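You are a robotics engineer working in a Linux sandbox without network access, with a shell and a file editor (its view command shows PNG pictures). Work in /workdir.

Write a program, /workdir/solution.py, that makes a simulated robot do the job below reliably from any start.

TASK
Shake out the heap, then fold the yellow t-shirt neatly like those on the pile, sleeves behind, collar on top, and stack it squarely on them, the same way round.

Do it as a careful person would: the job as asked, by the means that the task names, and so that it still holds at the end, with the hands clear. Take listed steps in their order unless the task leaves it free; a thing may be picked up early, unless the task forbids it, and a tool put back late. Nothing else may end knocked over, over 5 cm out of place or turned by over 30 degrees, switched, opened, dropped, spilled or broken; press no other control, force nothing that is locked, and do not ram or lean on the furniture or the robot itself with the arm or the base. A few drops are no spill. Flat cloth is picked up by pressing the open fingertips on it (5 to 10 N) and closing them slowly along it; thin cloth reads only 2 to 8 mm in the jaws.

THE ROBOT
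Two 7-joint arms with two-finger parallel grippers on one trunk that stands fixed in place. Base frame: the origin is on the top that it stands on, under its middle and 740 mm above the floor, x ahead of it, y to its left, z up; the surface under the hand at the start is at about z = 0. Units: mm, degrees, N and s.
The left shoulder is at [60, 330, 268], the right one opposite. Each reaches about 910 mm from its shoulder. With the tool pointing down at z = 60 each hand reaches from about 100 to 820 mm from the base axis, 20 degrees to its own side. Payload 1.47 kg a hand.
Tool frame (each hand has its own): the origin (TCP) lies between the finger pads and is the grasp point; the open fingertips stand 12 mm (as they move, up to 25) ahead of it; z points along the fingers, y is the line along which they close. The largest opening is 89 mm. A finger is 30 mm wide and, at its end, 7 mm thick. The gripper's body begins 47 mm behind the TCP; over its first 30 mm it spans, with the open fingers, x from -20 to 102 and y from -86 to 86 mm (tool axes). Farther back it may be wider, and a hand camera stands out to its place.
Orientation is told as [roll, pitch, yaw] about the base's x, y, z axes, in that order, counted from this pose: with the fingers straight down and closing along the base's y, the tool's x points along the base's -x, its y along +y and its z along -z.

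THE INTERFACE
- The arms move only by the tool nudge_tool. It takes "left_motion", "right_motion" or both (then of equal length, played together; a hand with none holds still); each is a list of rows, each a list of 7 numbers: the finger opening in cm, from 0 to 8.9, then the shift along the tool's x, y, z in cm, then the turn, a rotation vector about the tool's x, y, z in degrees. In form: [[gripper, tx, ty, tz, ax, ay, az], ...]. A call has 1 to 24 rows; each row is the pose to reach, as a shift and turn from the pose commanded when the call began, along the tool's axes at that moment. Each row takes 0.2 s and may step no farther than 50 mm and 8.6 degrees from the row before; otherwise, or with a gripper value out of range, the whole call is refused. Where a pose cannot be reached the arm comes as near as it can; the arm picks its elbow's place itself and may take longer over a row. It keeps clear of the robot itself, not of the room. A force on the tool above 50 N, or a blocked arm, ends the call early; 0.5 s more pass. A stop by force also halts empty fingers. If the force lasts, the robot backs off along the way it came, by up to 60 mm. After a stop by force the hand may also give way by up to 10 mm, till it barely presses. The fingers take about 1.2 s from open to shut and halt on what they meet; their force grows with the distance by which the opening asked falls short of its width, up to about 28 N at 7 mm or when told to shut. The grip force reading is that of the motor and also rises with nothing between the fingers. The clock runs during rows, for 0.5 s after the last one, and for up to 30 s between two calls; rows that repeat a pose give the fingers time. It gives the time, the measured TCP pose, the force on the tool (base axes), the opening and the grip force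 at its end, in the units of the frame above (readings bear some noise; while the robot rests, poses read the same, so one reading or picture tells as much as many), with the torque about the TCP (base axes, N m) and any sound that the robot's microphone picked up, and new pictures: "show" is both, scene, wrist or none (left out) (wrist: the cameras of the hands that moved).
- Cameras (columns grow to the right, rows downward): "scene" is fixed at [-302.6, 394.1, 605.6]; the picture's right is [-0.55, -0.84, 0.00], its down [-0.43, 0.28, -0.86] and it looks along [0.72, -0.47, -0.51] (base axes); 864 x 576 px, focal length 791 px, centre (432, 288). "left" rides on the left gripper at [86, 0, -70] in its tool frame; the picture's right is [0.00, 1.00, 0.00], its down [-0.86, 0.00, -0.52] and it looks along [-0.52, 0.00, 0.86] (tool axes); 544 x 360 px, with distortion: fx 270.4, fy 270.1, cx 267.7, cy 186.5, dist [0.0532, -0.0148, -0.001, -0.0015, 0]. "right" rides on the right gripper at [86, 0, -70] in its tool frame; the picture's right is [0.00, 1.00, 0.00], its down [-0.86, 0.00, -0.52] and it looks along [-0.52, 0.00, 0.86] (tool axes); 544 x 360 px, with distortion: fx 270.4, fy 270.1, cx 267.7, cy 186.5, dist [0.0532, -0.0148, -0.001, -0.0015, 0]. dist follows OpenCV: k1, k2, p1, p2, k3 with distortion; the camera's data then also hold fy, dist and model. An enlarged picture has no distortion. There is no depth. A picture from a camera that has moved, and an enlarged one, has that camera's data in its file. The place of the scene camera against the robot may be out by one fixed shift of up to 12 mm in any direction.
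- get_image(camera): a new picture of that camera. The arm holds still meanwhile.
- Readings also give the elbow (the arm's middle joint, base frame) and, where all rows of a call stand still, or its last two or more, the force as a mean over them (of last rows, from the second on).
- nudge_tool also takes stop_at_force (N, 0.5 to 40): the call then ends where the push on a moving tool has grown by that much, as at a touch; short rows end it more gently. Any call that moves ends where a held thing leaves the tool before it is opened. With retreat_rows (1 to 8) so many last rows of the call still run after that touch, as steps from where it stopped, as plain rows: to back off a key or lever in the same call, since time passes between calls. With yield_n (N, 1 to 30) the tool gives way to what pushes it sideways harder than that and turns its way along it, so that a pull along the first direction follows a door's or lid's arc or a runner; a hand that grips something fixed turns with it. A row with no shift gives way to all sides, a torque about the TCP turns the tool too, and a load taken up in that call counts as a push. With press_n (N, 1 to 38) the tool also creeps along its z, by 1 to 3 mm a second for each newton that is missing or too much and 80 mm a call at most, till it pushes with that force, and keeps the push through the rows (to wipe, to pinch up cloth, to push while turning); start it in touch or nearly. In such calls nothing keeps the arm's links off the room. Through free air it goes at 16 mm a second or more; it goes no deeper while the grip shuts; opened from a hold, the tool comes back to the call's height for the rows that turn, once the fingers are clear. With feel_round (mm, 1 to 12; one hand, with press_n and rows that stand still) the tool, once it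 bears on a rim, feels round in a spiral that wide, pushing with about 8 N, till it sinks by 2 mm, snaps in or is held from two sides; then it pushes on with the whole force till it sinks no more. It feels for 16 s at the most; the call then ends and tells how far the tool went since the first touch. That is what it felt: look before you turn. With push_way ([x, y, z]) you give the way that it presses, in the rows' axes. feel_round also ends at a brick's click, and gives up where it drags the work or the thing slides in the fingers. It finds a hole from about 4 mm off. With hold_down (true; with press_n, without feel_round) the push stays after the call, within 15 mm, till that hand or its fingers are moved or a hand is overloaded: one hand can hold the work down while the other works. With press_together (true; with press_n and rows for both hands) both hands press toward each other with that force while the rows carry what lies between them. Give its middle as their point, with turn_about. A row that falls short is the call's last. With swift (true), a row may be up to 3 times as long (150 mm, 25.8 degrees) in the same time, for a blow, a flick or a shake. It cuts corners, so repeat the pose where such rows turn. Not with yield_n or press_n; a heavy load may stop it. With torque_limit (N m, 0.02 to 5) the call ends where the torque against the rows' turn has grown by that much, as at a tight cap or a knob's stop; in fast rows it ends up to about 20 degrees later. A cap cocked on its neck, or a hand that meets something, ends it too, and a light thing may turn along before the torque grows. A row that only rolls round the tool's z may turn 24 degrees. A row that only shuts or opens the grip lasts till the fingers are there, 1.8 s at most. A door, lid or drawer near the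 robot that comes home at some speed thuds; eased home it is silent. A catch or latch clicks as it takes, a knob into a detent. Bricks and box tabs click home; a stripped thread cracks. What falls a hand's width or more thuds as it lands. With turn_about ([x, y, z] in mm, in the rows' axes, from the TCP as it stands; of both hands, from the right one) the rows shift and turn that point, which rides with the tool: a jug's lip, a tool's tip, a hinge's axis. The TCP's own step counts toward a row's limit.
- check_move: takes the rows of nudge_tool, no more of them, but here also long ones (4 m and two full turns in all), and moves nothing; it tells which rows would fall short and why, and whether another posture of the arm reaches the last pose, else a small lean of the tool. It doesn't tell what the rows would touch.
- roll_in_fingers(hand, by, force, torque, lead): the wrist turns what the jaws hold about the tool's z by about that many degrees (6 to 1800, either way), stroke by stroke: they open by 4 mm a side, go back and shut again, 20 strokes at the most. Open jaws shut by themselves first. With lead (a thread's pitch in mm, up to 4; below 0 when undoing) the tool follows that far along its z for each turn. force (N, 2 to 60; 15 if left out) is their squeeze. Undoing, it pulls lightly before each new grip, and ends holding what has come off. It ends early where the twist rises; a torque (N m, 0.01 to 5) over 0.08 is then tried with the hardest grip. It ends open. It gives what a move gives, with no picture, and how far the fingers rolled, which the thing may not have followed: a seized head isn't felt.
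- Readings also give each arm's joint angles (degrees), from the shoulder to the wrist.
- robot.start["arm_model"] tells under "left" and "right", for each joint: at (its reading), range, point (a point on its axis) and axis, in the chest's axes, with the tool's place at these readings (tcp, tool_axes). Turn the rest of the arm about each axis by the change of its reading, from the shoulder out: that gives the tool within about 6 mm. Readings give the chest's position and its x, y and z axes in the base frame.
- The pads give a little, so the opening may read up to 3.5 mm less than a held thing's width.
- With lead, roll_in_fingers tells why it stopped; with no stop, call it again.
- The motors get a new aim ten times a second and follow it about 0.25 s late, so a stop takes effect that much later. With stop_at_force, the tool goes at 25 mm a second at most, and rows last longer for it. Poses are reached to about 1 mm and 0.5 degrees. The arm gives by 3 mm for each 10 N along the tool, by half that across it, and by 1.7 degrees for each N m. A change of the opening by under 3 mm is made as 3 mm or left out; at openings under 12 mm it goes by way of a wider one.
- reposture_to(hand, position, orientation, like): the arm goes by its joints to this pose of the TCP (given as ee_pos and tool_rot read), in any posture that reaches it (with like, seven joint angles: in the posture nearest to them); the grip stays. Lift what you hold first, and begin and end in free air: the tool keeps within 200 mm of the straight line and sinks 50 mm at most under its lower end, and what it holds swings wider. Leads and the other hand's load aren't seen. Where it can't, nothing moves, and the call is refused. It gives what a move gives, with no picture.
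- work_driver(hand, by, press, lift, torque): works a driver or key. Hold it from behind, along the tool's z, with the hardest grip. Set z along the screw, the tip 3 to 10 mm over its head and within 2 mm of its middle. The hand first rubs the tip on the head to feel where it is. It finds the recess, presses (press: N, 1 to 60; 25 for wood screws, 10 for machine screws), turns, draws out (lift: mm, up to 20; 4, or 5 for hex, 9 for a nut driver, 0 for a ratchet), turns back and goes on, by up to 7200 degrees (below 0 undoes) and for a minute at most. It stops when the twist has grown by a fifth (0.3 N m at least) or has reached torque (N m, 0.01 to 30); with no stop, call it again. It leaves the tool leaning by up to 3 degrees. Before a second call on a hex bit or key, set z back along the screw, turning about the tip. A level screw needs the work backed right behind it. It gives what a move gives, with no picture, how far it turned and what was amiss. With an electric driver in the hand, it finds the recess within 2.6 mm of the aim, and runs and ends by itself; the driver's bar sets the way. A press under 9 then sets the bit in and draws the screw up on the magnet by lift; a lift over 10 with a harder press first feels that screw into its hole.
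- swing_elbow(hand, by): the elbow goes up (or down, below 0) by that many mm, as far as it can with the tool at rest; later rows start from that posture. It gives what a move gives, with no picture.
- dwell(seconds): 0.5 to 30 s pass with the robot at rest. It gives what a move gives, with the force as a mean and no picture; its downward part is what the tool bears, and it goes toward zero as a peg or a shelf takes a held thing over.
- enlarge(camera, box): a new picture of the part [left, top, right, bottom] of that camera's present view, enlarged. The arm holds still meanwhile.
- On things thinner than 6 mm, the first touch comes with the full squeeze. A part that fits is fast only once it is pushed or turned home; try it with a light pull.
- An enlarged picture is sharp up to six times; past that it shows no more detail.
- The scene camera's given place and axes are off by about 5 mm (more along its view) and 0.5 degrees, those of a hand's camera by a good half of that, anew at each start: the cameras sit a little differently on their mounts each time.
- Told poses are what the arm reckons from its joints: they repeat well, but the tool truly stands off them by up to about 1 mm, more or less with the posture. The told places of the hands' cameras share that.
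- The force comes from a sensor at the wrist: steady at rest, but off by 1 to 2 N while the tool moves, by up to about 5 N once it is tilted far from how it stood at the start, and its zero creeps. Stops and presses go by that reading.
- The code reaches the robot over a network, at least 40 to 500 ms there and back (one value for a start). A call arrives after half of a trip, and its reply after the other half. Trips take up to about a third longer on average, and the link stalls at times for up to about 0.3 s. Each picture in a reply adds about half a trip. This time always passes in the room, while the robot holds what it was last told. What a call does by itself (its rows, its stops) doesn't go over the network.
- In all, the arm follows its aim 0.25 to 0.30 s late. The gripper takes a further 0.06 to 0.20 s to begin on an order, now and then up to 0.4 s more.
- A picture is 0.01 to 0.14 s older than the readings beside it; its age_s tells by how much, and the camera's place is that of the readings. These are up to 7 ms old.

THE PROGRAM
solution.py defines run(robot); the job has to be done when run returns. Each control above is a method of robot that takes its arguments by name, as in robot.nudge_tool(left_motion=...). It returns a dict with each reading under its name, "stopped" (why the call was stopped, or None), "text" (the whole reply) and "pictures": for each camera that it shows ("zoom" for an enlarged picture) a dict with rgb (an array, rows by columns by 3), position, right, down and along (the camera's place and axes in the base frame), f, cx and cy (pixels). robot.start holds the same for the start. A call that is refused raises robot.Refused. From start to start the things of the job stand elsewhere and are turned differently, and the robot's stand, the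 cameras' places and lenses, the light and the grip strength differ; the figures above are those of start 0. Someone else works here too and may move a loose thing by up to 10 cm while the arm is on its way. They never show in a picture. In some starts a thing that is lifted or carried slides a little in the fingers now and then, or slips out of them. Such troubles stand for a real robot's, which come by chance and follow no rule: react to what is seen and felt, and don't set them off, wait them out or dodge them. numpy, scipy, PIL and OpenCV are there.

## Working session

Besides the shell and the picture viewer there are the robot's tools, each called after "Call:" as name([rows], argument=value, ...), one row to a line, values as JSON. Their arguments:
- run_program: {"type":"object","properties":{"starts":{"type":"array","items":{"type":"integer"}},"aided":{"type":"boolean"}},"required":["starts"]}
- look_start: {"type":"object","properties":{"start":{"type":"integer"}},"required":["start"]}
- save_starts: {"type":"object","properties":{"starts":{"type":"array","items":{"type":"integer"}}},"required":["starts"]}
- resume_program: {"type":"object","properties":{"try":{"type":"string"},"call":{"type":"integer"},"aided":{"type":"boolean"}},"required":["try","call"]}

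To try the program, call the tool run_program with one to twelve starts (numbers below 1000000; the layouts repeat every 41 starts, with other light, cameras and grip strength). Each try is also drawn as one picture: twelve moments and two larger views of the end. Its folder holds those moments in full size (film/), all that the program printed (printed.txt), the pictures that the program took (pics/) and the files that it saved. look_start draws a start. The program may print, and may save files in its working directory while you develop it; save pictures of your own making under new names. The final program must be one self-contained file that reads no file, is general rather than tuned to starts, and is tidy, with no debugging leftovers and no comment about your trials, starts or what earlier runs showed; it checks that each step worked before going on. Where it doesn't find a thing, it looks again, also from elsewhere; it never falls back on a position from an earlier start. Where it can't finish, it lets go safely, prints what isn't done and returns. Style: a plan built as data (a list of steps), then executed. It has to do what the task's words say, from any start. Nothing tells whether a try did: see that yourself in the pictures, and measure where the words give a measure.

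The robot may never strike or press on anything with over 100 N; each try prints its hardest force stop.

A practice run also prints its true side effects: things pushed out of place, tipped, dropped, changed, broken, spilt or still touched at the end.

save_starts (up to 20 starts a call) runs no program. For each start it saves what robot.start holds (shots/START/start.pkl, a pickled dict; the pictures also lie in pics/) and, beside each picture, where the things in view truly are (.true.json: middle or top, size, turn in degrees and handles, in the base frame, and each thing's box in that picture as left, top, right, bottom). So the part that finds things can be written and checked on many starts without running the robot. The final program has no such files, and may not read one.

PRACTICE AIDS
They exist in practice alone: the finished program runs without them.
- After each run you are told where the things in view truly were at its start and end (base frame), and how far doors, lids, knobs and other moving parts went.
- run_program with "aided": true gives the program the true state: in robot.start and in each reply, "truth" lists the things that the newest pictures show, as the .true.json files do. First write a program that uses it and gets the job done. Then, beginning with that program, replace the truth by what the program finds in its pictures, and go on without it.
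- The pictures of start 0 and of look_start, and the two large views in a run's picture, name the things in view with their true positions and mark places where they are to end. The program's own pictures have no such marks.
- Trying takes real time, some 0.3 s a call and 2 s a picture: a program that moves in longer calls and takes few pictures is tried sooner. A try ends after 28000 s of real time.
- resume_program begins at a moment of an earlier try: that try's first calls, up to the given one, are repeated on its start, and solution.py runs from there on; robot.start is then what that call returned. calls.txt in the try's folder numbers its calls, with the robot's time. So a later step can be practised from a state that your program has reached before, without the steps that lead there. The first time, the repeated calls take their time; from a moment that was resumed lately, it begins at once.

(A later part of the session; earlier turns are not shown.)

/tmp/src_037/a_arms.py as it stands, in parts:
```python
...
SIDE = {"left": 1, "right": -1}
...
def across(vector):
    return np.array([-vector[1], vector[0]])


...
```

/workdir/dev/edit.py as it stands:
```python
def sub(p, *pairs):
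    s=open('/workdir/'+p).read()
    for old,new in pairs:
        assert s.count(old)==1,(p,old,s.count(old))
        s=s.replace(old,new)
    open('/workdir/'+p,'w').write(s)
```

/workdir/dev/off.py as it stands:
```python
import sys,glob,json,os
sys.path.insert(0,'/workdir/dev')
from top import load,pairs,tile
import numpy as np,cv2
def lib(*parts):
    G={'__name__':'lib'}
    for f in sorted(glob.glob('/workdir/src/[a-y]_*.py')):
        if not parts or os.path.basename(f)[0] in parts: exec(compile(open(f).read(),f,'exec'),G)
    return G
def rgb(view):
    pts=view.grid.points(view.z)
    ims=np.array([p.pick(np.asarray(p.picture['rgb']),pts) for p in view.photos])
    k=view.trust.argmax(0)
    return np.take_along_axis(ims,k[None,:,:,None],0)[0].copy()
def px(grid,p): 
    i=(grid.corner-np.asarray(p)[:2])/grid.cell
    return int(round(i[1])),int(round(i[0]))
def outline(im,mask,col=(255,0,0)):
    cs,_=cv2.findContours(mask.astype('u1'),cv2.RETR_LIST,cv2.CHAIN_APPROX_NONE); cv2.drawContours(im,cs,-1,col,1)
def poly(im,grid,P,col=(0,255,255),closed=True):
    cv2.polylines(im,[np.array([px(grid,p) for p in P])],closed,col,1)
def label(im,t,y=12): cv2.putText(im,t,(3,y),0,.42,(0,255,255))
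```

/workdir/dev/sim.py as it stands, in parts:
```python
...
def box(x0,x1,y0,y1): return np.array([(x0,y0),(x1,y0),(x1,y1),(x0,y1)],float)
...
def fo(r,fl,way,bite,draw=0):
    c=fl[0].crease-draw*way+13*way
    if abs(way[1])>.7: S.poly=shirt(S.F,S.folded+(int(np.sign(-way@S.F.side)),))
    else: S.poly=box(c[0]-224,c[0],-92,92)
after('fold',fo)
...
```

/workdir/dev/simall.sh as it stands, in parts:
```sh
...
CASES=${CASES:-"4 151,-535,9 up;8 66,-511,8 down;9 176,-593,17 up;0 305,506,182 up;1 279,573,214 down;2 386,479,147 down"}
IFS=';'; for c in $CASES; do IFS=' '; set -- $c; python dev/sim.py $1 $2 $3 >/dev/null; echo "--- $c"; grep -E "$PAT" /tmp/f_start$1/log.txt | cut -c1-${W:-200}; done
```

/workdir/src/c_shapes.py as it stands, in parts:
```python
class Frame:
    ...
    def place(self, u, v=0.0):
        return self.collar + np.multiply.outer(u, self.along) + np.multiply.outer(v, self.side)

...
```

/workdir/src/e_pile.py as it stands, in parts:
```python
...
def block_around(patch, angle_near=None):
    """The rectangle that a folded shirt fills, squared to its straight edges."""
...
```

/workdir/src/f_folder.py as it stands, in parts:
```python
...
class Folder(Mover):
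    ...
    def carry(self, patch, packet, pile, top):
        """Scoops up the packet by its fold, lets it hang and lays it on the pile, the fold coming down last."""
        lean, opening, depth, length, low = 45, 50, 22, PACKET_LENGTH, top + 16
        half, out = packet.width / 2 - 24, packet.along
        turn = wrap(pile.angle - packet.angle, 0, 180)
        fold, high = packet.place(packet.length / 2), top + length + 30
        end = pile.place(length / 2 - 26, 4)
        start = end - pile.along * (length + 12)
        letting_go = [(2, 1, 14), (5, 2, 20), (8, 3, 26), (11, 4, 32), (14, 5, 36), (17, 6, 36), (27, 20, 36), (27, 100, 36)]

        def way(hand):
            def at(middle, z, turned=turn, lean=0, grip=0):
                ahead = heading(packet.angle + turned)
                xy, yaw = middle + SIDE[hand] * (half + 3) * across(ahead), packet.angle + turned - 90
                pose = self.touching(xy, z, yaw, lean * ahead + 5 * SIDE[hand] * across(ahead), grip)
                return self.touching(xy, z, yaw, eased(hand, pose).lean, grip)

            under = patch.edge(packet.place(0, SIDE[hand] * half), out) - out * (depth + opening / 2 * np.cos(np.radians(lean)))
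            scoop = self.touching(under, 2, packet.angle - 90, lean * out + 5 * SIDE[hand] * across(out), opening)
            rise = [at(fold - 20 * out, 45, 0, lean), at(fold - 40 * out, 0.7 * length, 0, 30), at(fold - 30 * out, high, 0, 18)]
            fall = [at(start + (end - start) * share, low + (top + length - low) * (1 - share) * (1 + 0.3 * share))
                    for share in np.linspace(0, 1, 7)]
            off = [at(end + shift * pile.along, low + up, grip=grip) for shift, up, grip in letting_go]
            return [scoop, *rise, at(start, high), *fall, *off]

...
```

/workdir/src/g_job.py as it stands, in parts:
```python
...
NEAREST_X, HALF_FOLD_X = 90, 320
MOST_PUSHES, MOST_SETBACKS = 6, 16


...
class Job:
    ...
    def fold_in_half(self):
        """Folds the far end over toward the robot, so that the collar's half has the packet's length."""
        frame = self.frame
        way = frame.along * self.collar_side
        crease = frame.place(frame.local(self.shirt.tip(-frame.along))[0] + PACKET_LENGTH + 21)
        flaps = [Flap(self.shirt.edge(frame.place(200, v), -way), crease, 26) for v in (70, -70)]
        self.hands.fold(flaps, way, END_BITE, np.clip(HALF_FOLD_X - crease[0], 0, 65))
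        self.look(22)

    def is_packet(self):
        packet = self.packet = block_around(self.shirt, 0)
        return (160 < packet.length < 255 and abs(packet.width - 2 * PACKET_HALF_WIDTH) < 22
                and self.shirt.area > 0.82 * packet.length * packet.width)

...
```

View /workdir/pics/b.jpg

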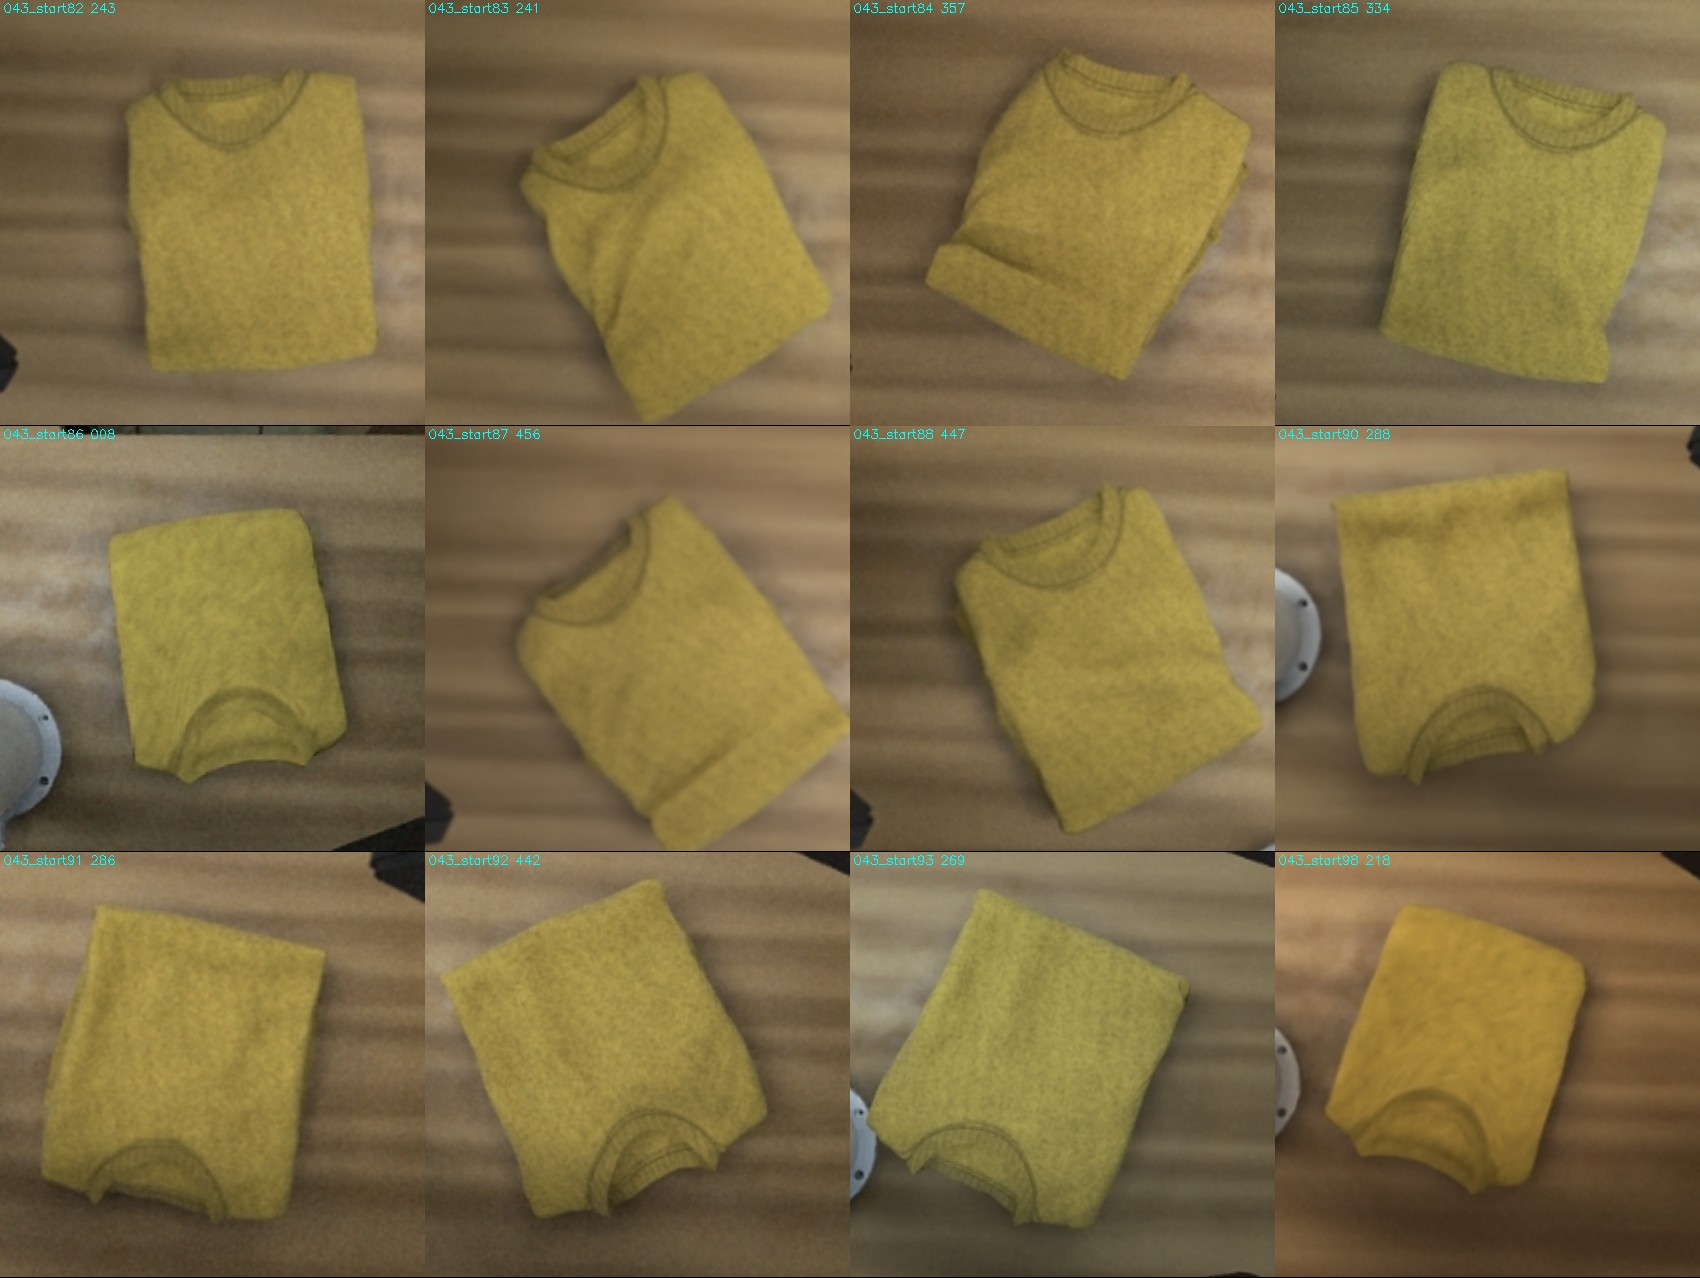

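View /workdir/pics/a.jpg

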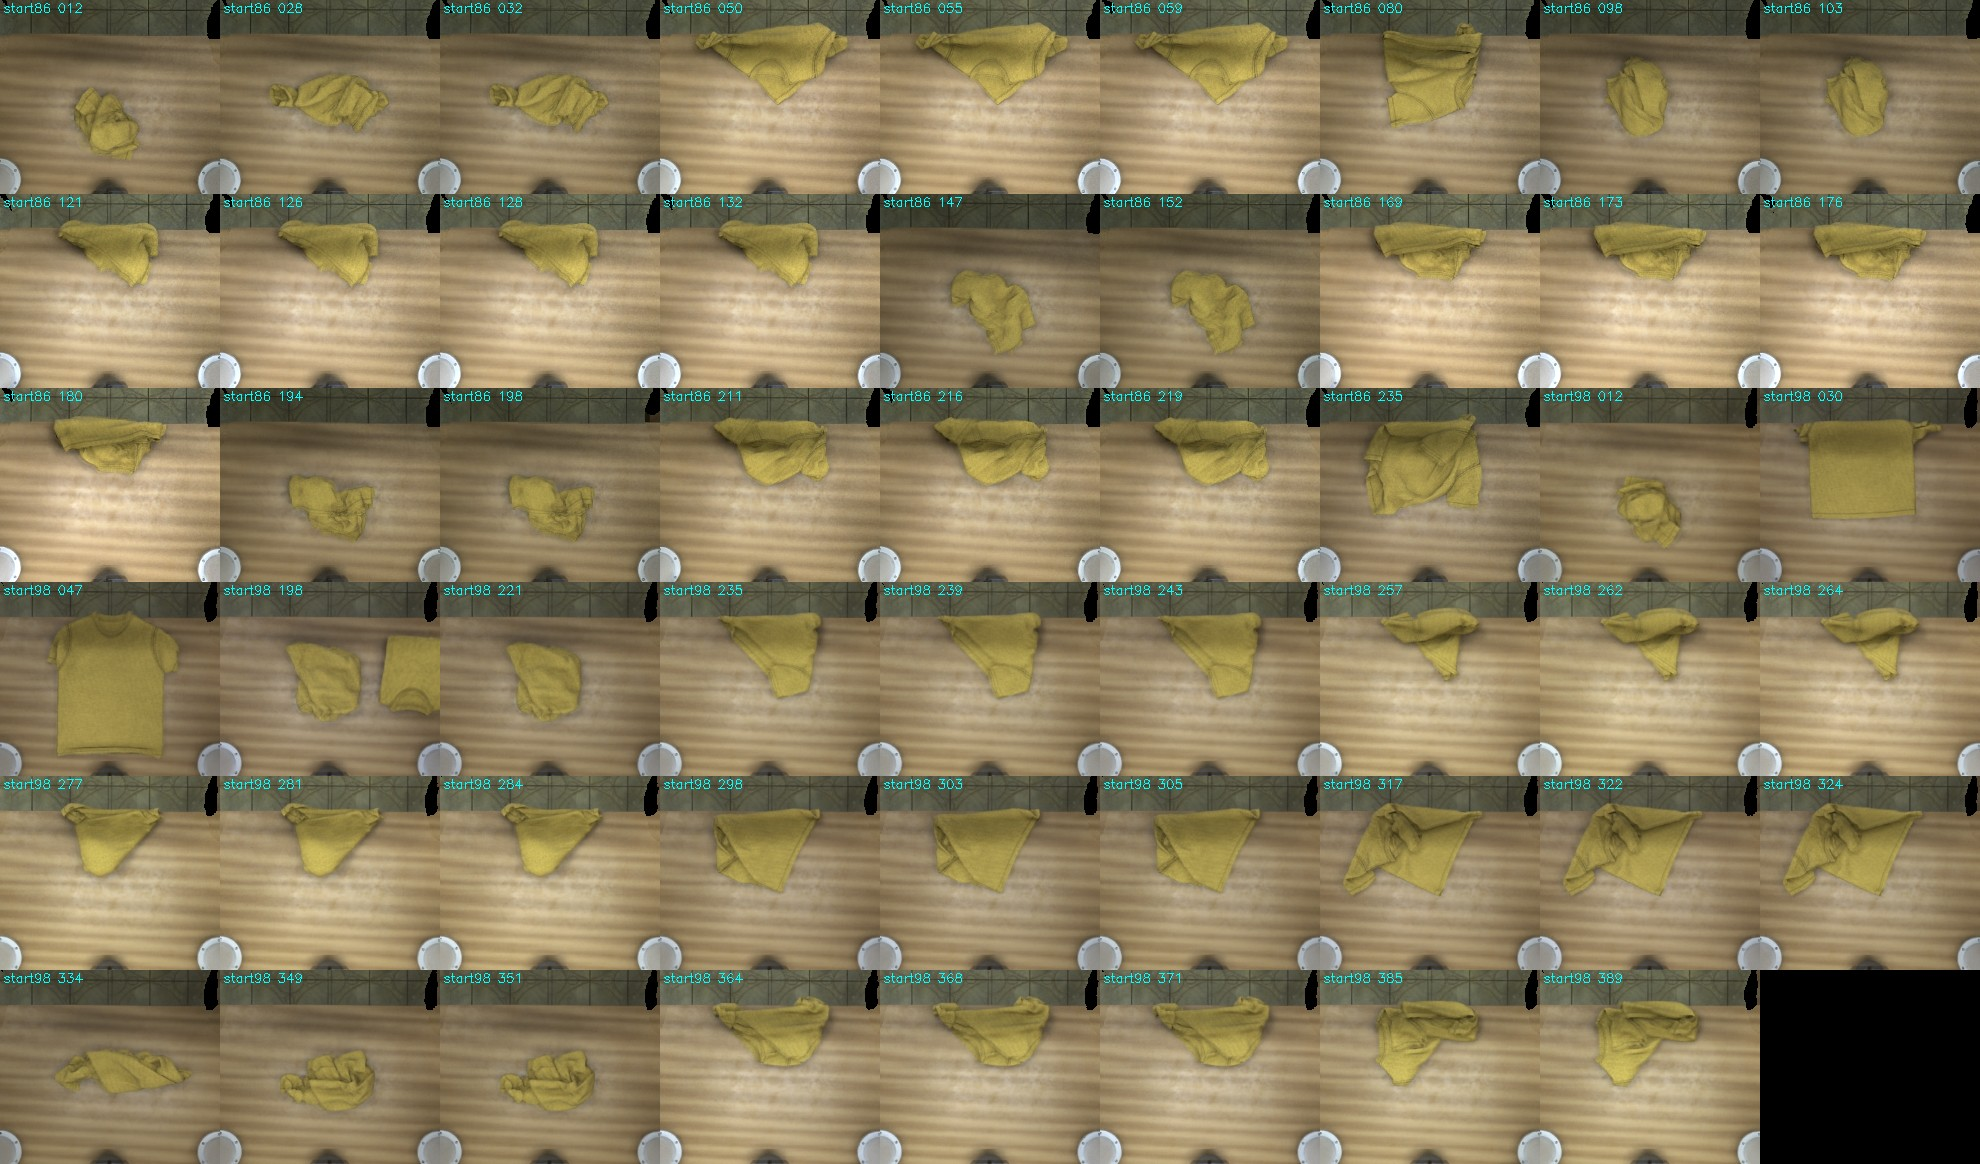

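```bash
cd /workdir; python dev/skew.py runs/043_start{82,83,84,85,87,88}; cp pics/a.jpg pics/b.jpg; python dev/ends.py runs/043_start{83,84,87}; grep -E 'CENTRED|FIT \(1|truth' runs/043_start84/log.txt | tail -14 | cut -c1-260; python dev/stage.py 6 1.5 "fold the other" " -1,None" runs/043_start{82,83,84,85,87,88}; python -c "
import cv2,numpy as np
a=cv2.imread('pics/a.jpg');b=cv2.imread('pics/b.jpg');w=max(a.shape[1],b.shape[1])
cv2.imwrite('pics/a.jpg',np.vstack([np.pad(x,((0,0),(0,w-x.shape[1]),(0,0))) for x in (a,b)]))"
```

```text
043_start82  fit  -0.5 neck [108.  -1.] -> [112.   1.] w ['5.2', '3.7'] | block  -1.2 sides  -1.6  -0.8 fold   0.4 axis  -1.7 len 220 | pile: fold   0.0 axis  -2.2  u -115.. 111
043_start83  fit  -4.9 neck [104.  26.] -> [109.  27.] w ['5.2', '6.8'] | block  -6.3 sides  -7.1  -5.7 fold   0.2 axis  -3.9 len 226 | pile: fold  -6.3 axis  -3.7  u -107.. 116
043_start84  fit   0.8 neck [106. -10.] -> [110.  -8.] w ['6.4', '6.9'] | block   1.8 sides   1.2   2.5 fold   3.5 axis   0.9 len 222 | pile: fold  -4.2 axis -11.0  u -102.. 114
043_start85  fit   2.3 neck [107. -21.] -> [112. -21.] w ['6.5', '5.4'] | block   2.6 sides   1.6   3.3 fold   3.1 axis   1.3 len 217 | pile: fold  -1.6 axis   1.6  u -115.. 109
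043_start87  fit   2.1 neck [ 47. -22.] -> [ 64. -21.] w ['4.7', '5.1'] | block   2.4 sides   2.8   1.7 fold   5.2 axis   2.9 len 233 | pile: fold  -2.6 axis  -3.2  u -122.. 113
043_start88  fit  -0.9 neck [102.   6.] -> [107.   4.] w ['6.2', '5.1'] | block  -0.1 sides  -0.1  -0.3 fold   0.9 axis   0.1 len 219 | pile: fold   0.4 axis   5.2  u -111.. 114
043_start83 packet [215.4, 19.9] -6.4 225.5 172.4
   stack collar end [[239, 127], [39, 149]] fold end [[258, 294], [52, 325]] neck [256, 215] z2 top 58.0 low [-10, -2] -2
   push  collar end [[-90, -91], [-108, 76]] fold end [[126, -85], [108, 88]] neck [-108, -13] z43 top 82.0 low [-5, 4] 0
043_start84 packet [215.5, -14.6] 1.7 222.5 180.5
   stack collar end [[247, 158], [48, 164]] fold end [[262, 341], [50, 341]] neck [263, 245] z6 top 61.0 low [-4, -2] -3
   push  collar end [[-101, -97], [-114, 70]] fold end [[122, -95], [111, 79]] neck [-103, -46] z43 top 78.0 low [2, -1] -1
043_start87 packet [181.8, -14.7] 2.0 231.6 179.5
   stack collar end [[233, 128], [42, 147]] fold end [[261, 310], [47, 334]] neck [259, 223] z3 top 55.0 low [-9, -2] -3
   push  collar end [[-108, -101], [-131, 73]] fold end [[119, -87], [102, 92]] neck [-122, -13] z27 top 77.0 low [-1, 2] 0
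    truth [[553.0, 163.0, 3.0], [563.0, -157.0, 6.0], [248.0, -165.0, 1.0], [245.0, 161.0, 1.0]] box [[208.0, 174.0, 4.0], [197.0, -186.0, 6.0], [563.0, -157.0, 6.0], [553.0, 163.0, 3.0]] neck [148.0, -10.0, 6.0] open 0.9 top 28.0
    truth [[523.0, 159.0, 7.0], [523.0, -160.0, 10.0], [209.0, -168.0, 1.0], [209.0, 160.0, 1.0]] box [[146.0, -176.0, 5.0], [523.0, -160.0, 10.0], [523.0, 159.0, 7.0], [165.0, 174.0, 4.0]] neck [105.0, -11.0, 11.0] open 0.9 top 28.0
    truth [[524.0, 19.0, 22.0], [523.0, -160.0, 10.0], [209.0, -168.0, 1.0], [210.0, -4.0, 20.0]] box [[115.0, 76.0, 6.0], [154.0, -185.0, 5.0], [523.0, -160.0, 10.0], [532.0, 70.0, 13.0]] neck [106.0, -10.0, 9.0] open 0.7 top 32.0
FIT (1,) [98.5, -14.3] 1.3 miss 4.1 11.0
    truth [[525.0, 16.0, 21.0], [516.0, -39.0, 16.0], [203.0, -53.0, 28.0], [210.0, 4.0, 19.0]] box [[115.0, 76.0, 6.0], [112.0, -105.0, 4.0], [517.0, -95.0, 11.0], [534.0, 68.0, 13.0]] neck [106.0, -10.0, 7.0] open 0.5 top 35.0
FIT (1, -1) [102.4, -16.8] 0.8 miss 2.4 7.7
    truth [[206.0, 21.0, 49.0], [213.0, -62.0, 61.0], [202.0, -52.0, 15.0], [215.0, 4.0, 17.0]] box [[122.0, 79.0, 6.0], [116.0, -104.0, 4.0], [328.0, -93.0, 18.0], [321.0, 84.0, 11.0]] neck [110.0, -8.0, 6.0] open 0.3 top 61.0
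    truth [[206.0, 21.0, 49.0], [213.0, -62.0, 61.0], [202.0, -52.0, 15.0], [215.0, 4.0, 17.0]] box [[122.0, 79.0, 6.0], [116.0, -104.0, 4.0], [328.0, -93.0, 18.0], [321.0, 84.0, 11.0]] neck [110.0, -8.0, 6.0] open 0.3 top 61.0
    truth [[206.0, 21.0, 49.0], [213.0, -62.0, 61.0], [202.0, -52.0, 15.0], [215.0, 4.0, 17.0]] box [[122.0, 79.0, 6.0], [116.0, -104.0, 4.0], [328.0, -93.0, 18.0], [321.0, 84.0, 11.0]] neck [110.0, -8.0, 6.0] open 0.3 top 61.0
    truth [[206.0, 21.0, 49.0], [213.0, -62.0, 61.0], [202.0, -52.0, 15.0], [215.0, 4.0, 17.0]] box [[122.0, 79.0, 6.0], [116.0, -104.0, 4.0], [328.0, -93.0, 18.0], [321.0, 84.0, 11.0]] neck [110.0, -8.0, 6.0] open 0.3 top 61.0
    truth [[206.0, 21.0, 49.0], [213.0, -62.0, 61.0], [202.0, -52.0, 15.0], [215.0, 4.0, 17.0]] box [[122.0, 79.0, 6.0], [116.0, -104.0, 4.0], [328.0, -93.0, 18.0], [321.0, 84.0, 11.0]] neck [110.0, -8.0, 6.0] open 0.3 top 61.0
    truth [[401.0, 309.0, 51.0], [404.0, 197.0, 45.0], [397.0, 219.0, 45.0], [350.0, 264.0, 64.0]] box [[235.0, 332.0, 67.0], [257.0, 158.0, 60.0], [480.0, 185.0, 51.0], [455.0, 351.0, 36.0]] neck [460.0, 298.0, 43.0] open 0.3 top 78.0
    truth [[401.0, 309.0, 51.0], [404.0, 197.0, 45.0], [397.0, 219.0, 45.0], [350.0, 264.0, 64.0]] box [[235.0, 332.0, 67.0], [257.0, 158.0, 60.0], [480.0, 185.0, 51.0], [455.0, 351.0, 36.0]] neck [460.0, 298.0, 43.0] open 0.3 top 78.0
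    truth [[438.0, 538.0, 49.0], [378.0, 444.0, 44.0], [384.0, 467.0, 44.0], [372.0, 529.0, 63.0]] box [[234.0, 495.0, 58.0], [434.0, 390.0, 51.0], [506.0, 542.0, 32.0], [312.0, 651.0, 66.0]] neck [482.0, 496.0, 43.0] open 0.3 top 78.0
```

View /workdir/pics/a.jpg

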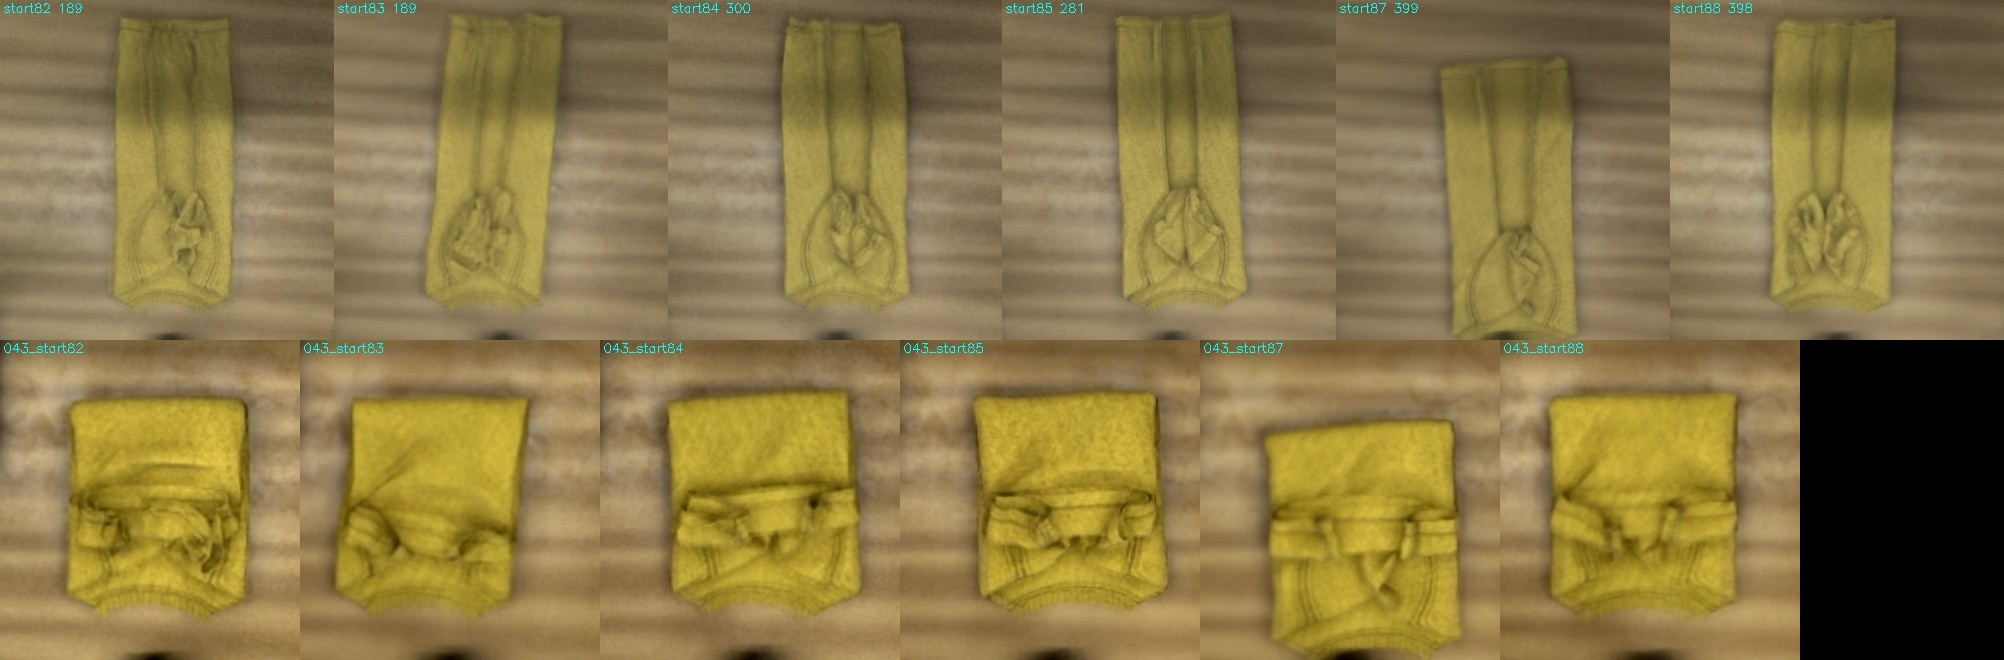

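```bash
cd /workdir; cp -r src /tmp/src_043; mkdir -p old; cp -r src old/src_043; cat > /tmp/e.py <<'EOF'
from edit import sub
sub('src/g_job.py',
('''        """Folds the far end over toward the robot, so that the collar's half has the packet's length."""
        frame = self.frame
        way = frame.along * self.collar_side
''','''        """Folds the collar's end over onto the hem's, so that its half has the packet's length."""
        frame = self.frame
        way = frame.along * (1 if COLLAR_OVER else self.collar_side)
'''),
("block_around(self.shirt, 0)","block_around(self.shirt, (90 - 90 * self.collar_side) * COLLAR_OVER)"),
("MOST_PUSHES, MOST_SETBACKS = 6, 16","MOST_PUSHES, MOST_SETBACKS = 6, 16\nCOLLAR_OVER = True"))
sub('src/f_folder.py',
('''        def way(hand):
''','''        def way(hand):
            side = SIDE[hand] * np.sign(out[0])

'''),
("middle + SIDE[hand] * (half + 3) * across(ahead)","middle + side * (half + 3) * across(ahead)"),
("lean * ahead + 5 * SIDE[hand] * across(ahead)","lean * ahead + 5 * side * across(ahead)"),
("packet.place(0, SIDE[hand] * half)","packet.place(0, side * half)"),
("lean * out + 5 * SIDE[hand] * across(out)","lean * out + 5 * side * across(out)"),
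("(17, 6, 36), (27, 20, 36), (27, 100, 36)]","(17, 6, 36), (32, 12, 36), (34, 35, 36), (27, 100, 36)]"))
sub('dev/sim.py',("else: S.poly=box(c[0]-224,c[0],-92,92)","else: S.poly=box(c[0]-200,c[0],-92,92) if way[0]<0 else box(c[0],c[0]+200,-92,92)"))
EOF
PYTHONPATH=dev python /tmp/e.py; CASES="0 305,506,182 up;1 279,573,214 down;2 386,479,147 down;4 151,-535,9 up" W=200 PAT='why|PRINT|FAILED|Error|END|LEFT' bash dev/simall.sh; awk '/===== fold it in half/{f=1} /CHECK stack/{f=0} f' /tmp/f_start0/log.txt | grep -vE 'check|repos' | cut -c1-250
```

```text
--- 0 305,506,182 up
    why [(0, 'left', 'rear', 8, [22, 13], [169, 110, 173, 270, 10, 0, 40], [35, -41, 20, 158, 22, 70, 130]), (0, 'left', 'front', 13, [44, 2], [551, 70, 135, 270, 0, 0, 36], [9, 23, 21, 104, -10, 55, 
    why [(0, 'left', 'rear', 8, [30, 13], [375, 70, 127, 270, -45, 5, 50], [-24, -38, 80, 166, -6, -7, 159]), (0, 'right', 'rear', 8, [30, 13], [375, -70, 127, -270, -45, -5, 50], [-24, -38, 79, 166, 
END
--- 1 279,573,214 down
    why [(0, 'left', 'rear', 8, [22, 13], [169, 110, 173, 270, 10, 0, 40], [35, -41, 20, 158, 22, 69, 130]), (0, 'left', 'front', 13, [44, 2], [551, 70, 135, 270, 0, 0, 36], [9, 23, 21, 104, -10, 55, 
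    why [(0, 'left', 'rear', 8, [30, 13], [375, 70, 127, 270, -45, 5, 50], [-24, -38, 80, 166, -6, -7, 159]), (0, 'right', 'rear', 8, [30, 13], [375, -70, 127, -270, -45, -5, 50], [-24, -38, 79, 166, 
END
--- 2 386,479,147 down
    why [(0, 'left', 'rear', 8, [22, 13], [169, 110, 173, 270, 10, 0, 40], [35, -41, 20, 158, 22, 70, 130]), (0, 'left', 'front', 13, [44, 2], [551, 70, 135, 270, 0, 0, 36], [9, 23, 21, 104, -10, 55, 
    why [(0, 'left', 'rear', 8, [30, 13], [375, 70, 127, 270, -45, 5, 50], [-24, -38, 80, 166, -6, -7, 159]), (0, 'right', 'rear', 8, [30, 13], [375, -70, 127, -270, -45, -5, 50], [-24, -38, 79, 166, 
END
--- 4 151,-535,9 up
END
===== fold it in half
    rooms [-33, 6, -42, -34, -21, -7, -53, -46, -21, -7, -53, -46, -18, -5, -50, -43, -122, -122, -122, -122, -120, -108, -115, -108, -107, -108, -101, -108, -120, -108, -114, -108] 1.5s
    why [(0, 'left', 'rear', 8, [22, 13], [169, 110, 173, 270, 10, 0, 40], [35, -41, 20, 158, 22, 70, 130]), (0, 'left', 'front', 13, [44, 2], [551, 70, 135, 270, 0, 0, 36], [9, 23, 21, 104, -10, 55, 125]), (0, 'right', 'rear', 6, [22, 13], [168, -11
#95 [4s t=170.6] nudge {'swift': True}  | l [252, 149, 323] [2, -26, 175] F[0.0, 0.0, 0.0] w40.0 e18 j48,-25,-14,124,10,101,32 | r [252, -149, 323] [-2, -26, -175] F[0.0, 0.0, 0.0] w40.0 e17 j47,-25,-13,124,10,101,32
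#96 [4s t=173.7] nudge {'swift': True}  | l [142, 70, 115] [0, 0, -90] F[0.0, 0.0, 0.0] w40.0 e-65 j39,-36,36,164,27,50,142 | r [141, -70, 115] [0, 0, 90] F[0.0, 0.0, 0.0] w40.0 e-68 j39,-36,37,164,28,50,142
#97 [4s t=175.0] nudge   | l [142, 70, 34] [0, 0, -90] F[0.0, 0.0, 0.0] w40.0 e4 j34,-15,46,168,26,25,144 | r [141, -70, 34] [0, 0, 90] F[0.0, 0.0, 0.0] w40.0 e1 j33,-16,47,168,27,26,144
#98 [4s t=177.9] nudge {'press_n': 8}  | l [162, 70, 34] [0, 0, -90] F[0.0, 0.0, 0.0] w4 e13 j30,-14,45,167,23,25,143 | r [161, -70, 34] [0, 0, 90] F[0.0, 0.0, 0.0] w4 e11 j29,-14,46,167,24,25,142
#99 [4s t=183.2] nudge   | l [516, 70, 50] [0, 0, -90] F[0.0, 0.0, 0.0] w4 e226 j12,26,18,115,-12,40,128 | r [517, -70, 50] [0, 0, 90] F[0.0, 0.0, 0.0] w4 e228 j12,26,19,115,-13,41,129
#100 [4s t=184.1] nudge   | l [516, 70, 50] [0, 0, -90] F[0.0, 0.0, 0.0] w36.0 e226 j12,26,18,115,-12,40,128 | r [517, -70, 50] [0, 0, 90] F[0.0, 0.0, 0.0] w36.0 e228 j12,26,19,115,-13,41,129
#101 [4s t=186.4] nudge   | l [551, 70, 135] [0, 0, -90] F[0.0, 0.0, 0.0] w36.0 e213 j11,23,19,104,-9,54,124 | r [552, -70, 135] [0, 0, 90] F[0.0, 0.0, 0.0] w36.0 e215 j10,23,20,104,-10,55,124
    rooms [-33, 4, 12, 12] 0.1s
#103 [5s t=189.7] nudge {'swift': True}  | l [396, 143, 341] [6, -10, 148] F[0.0, 0.0, 0.0] w89.0 e60 j14,-9,11,107,7,93,-7 | r [396, -143, 341] [-6, -10, -148] F[0.0, 0.0, 0.0] w89.0 e60 j13,-10,12,107,7,93,-8
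#104 [5s t=192.8] nudge {'show': 'wrist', 'swift': True}  | l [330, 110, 440] [0, 26, 0] F[0.0, 0.0, 0.0] w89.0 e94 j23,-3,5,84,14,121,-146 | r [330, -110, 440] [0, 26, 0] F[0.0, 0.0, 0.0] w89.0 e94 j22,-3,6,84,14,121,-146
LOOK [451.2, 0.0] 37084
BLOCK [451.2, 0.0] 180.0 199.5 184.0
CHECK fold it in half ok
===== push the pile near
#108 [5s t=194.5] nudge {'swift': True}  | r [400, -300, 400] [-4, 9, -25] F[0.0, 0.0, 0.0] w89.0 e50 j61,-24,-42,103,-12,104,-135
#110 [5s t=195.4] nudge {'show': 'wrist'}  | l [327, 545, 400] [0, 28, 61] F[0.0, 0.0, 0.0] w89.0 e92 j-45,-2,0,90,8,119,-162
BLOCK [305.0, 505.8] 182.0 218.1 174.7
    piles [([350.0, 562.0, 31.0], 165.0), ([359.0, 562.0, 10.0], 163.0)]
PILE [305.0, 505.8] -178.0
PUSH 90 [305.0, 505.8] -178.0 -> [355.1, 250.2] -176.9 r 279.7
#113 [6s t=196.9] nudge   | l [301, 634, 14] [0, 0, 92] F[0.0, 0.0, 0.0] w89.0 e126 j-52,11,0,146,0,23,-140
#114 [6s t=201.0] nudge   | l [349, 373, 154] [14, 1, 93] F[0.0, 0.0, 0.0] w89.0 e25 j-28,-19,19,146,6,66,-101
#116 [6s t=201.9] nudge {'show': 'wrist'}  | l [398, 258, 400] [0, 28, 10] F[0.0, 0.0, 0.0] w89.0 e108 j6,-1,0,89,8,119,-162
BLOCK [354.8, 250.2] 183.0 217.7 174.9
    piles [([350.0, 562.0, 31.0], 165.0), ([359.0, 562.0, 10.0], 163.0)]
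PILE [354.8, 250.2] -177.0
BLOCK [451.2, 0.0] 180.0 199.5 184.0
PACKET True 199.5 184.0 101.0
CHECK push the pile near ok
===== stack the shirt
#118 [6s t=203.6] nudge {'show': 'wrist', 'swift': True}  | l [330, 110, 440] [0, 26, 0] F[0.0, 0.0, 0.0] w89.0 e94 j17,-3,12,84,15,121,-147 | r [330, -110, 440] [0, 26, 0] F[0.0, 0.0, 0.0] w89.0 e100 j73,-3,-42,84,13,120,-144
LOOK [451.2, 0.0] 37084
BLOCK [451.2, 0.0] 180.0 199.5 184.0
PACKET True 199.5 184.0 101.0
    rooms [-21, -69, 6, 0, -29, -69, 5, 8, -14, -61, 5, 0] 0.9s
    why [(0, 'left', 'rear', 8, [30, 13], [375, 70, 127, 270, -45, 5, 50], [-24, -38, 80, 166, -6, -7, 159]), (0, 'right', 'rear', 8, [30, 13], [375, -70, 127, -270, -45, -5, 50], [-24, -38, 79, 166, -9, -7, 161])]
#121 [7s t=207.5] nudge {'swift': True}  | l [345, 170, 260] [0, 0, 149] F[0.0, 0.0, 0.0] w50.0 e-19 j34,-29,-4,139,-2,70,0 | r [345, -170, 260] [0, 0, -148] F[0.0, 0.0, 0.0] w50.0 e-17 j36,-29,-6,139,-3,70,1
#122 [7s t=211.2] nudge {'swift': True}  | l [375, 70, 127] [45, -5, -92] F[0.0, 0.0, 0.0] w50.0 e-76 j-24,-38,79,166,-6,-7,159 | r [375, -70, 127] [-45, -5, 92] F[0.0, 0.0, 0.0] w50.0 e-76 j-24,-38,79,166,-9,-7,161
#123 [7s t=212.5] nudge   | l [341, 70, 42] [45, -5, -92] F[0.0, 0.0, 0.0] w50.0 e-83 j-40,-47,109,167,-2,-20,174 | r [341, -70, 42] [-45, -5, 92] F[0.0, 0.0, 0.0] w50.0 e-84 j-40,-48,108,167,-5,-20,177
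#124 [7s t=214.0] nudge   | l [375, 70, 42] [45, -5, -92] F[0.0, 0.0, 0.0] w50.0 e-49 j-50,-48,110,164,-6,-24,172 | r [375, -70, 42] [-45, -5, 92] F[0.0, 0.0, 0.0] w50.0 e-50 j-50,-49,109,163,-8,-24,174
#125 [7s t=214.9] nudge   | l [375, 70, 42] [45, -5, -92] F[0.0, 0.0, 0.0] w4 e-49 j-50,-48,110,164,-6,-24,172 | r [375, -70, 42] [-45, -5, 92] F[0.0, 0.0, 0.0] w4 e-50 j-50,-49,109,163,-8,-24,174
#126 [7s t=218.2] nudge   | l [374, 73, 320] [18, -5, -91] F[0.0, 0.0, 0.0] w4 e-46 j17,-30,22,133,5,57,126 | r [374, -73, 320] [-18, -5, 91] F[0.0, 0.0, 0.0] w4 e-43 j19,-30,20,133,3,57,127
#127 [7s t=218.2] swing {'by': 200}  | l [374, 73, 320] [18, -5, -91] F[0.0, 0.0, 0.0] w4 e-10 j40,-28,3,133,-8,58,136
#128 [7s t=218.2] swing {'by': 200}  | r [374, -73, 320] [-18, -5, 91] F[0.0, 0.0, 0.0] w4 e-9 j40,-28,3,133,-9,58,136
#129 [7s t=222.3] nudge   | l [500, 327, 319] [0, -5, -87] F[0.0, 0.0, 0.0] w4 e72 j32,-9,-31,111,0,77,94 | r [500, 181, 320] [-18, -4, 94] F[0.0, 0.0, 0.0] w4 e183 j47,29,9,67,-17,70,145
#130 [7s t=226.6] nudge   | l [273, 315, 84] [-16, -4, -86] F[0.0, 0.0, 0.0] w4 e-11 j27,-27,-29,164,-9,56,101 | r [274, 169, 83] [0, -5, 93] F[0.0, 0.0, 0.0] w4 e150 j50,23,17,115,-6,39,157
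#131 [7s t=229.9] nudge   | l [251, 313, 192] [-30, -3, -86] F[0.0, 0.0, 0.0] w36.0 e-23 j28,-30,-26,148,-4,89,103 | r [247, 167, 183] [0, -5, 93] F[0.0, 0.0, 0.0] w36.0 e115 j51,11,19,112,-2,52,157
#133 [7s t=234.4] nudge {'swift': True}  | r [400, -300, 400] [-4, 9, -25] F[0.0, 0.0, 0.0] w89.0 e44 j52,-21,-36,103,-9,104,-138
#135 [7s t=235.3] nudge {'show': 'wrist'}  | l [398, 258, 400] [0, 28, 10] F[0.0, 0.0, 0.0] w89.0 e108 j6,-1,0,89,8,119,-162
BLOCK [355.1, 250.2] 183.0 217.7 174.9
    piles [([350.0, 562.0, 31.0], 165.0), ([359.0, 562.0, 10.0], 163.0)]
STACK [355.1, 250.2] -177.0 217.7 174.9 over 0.5
```

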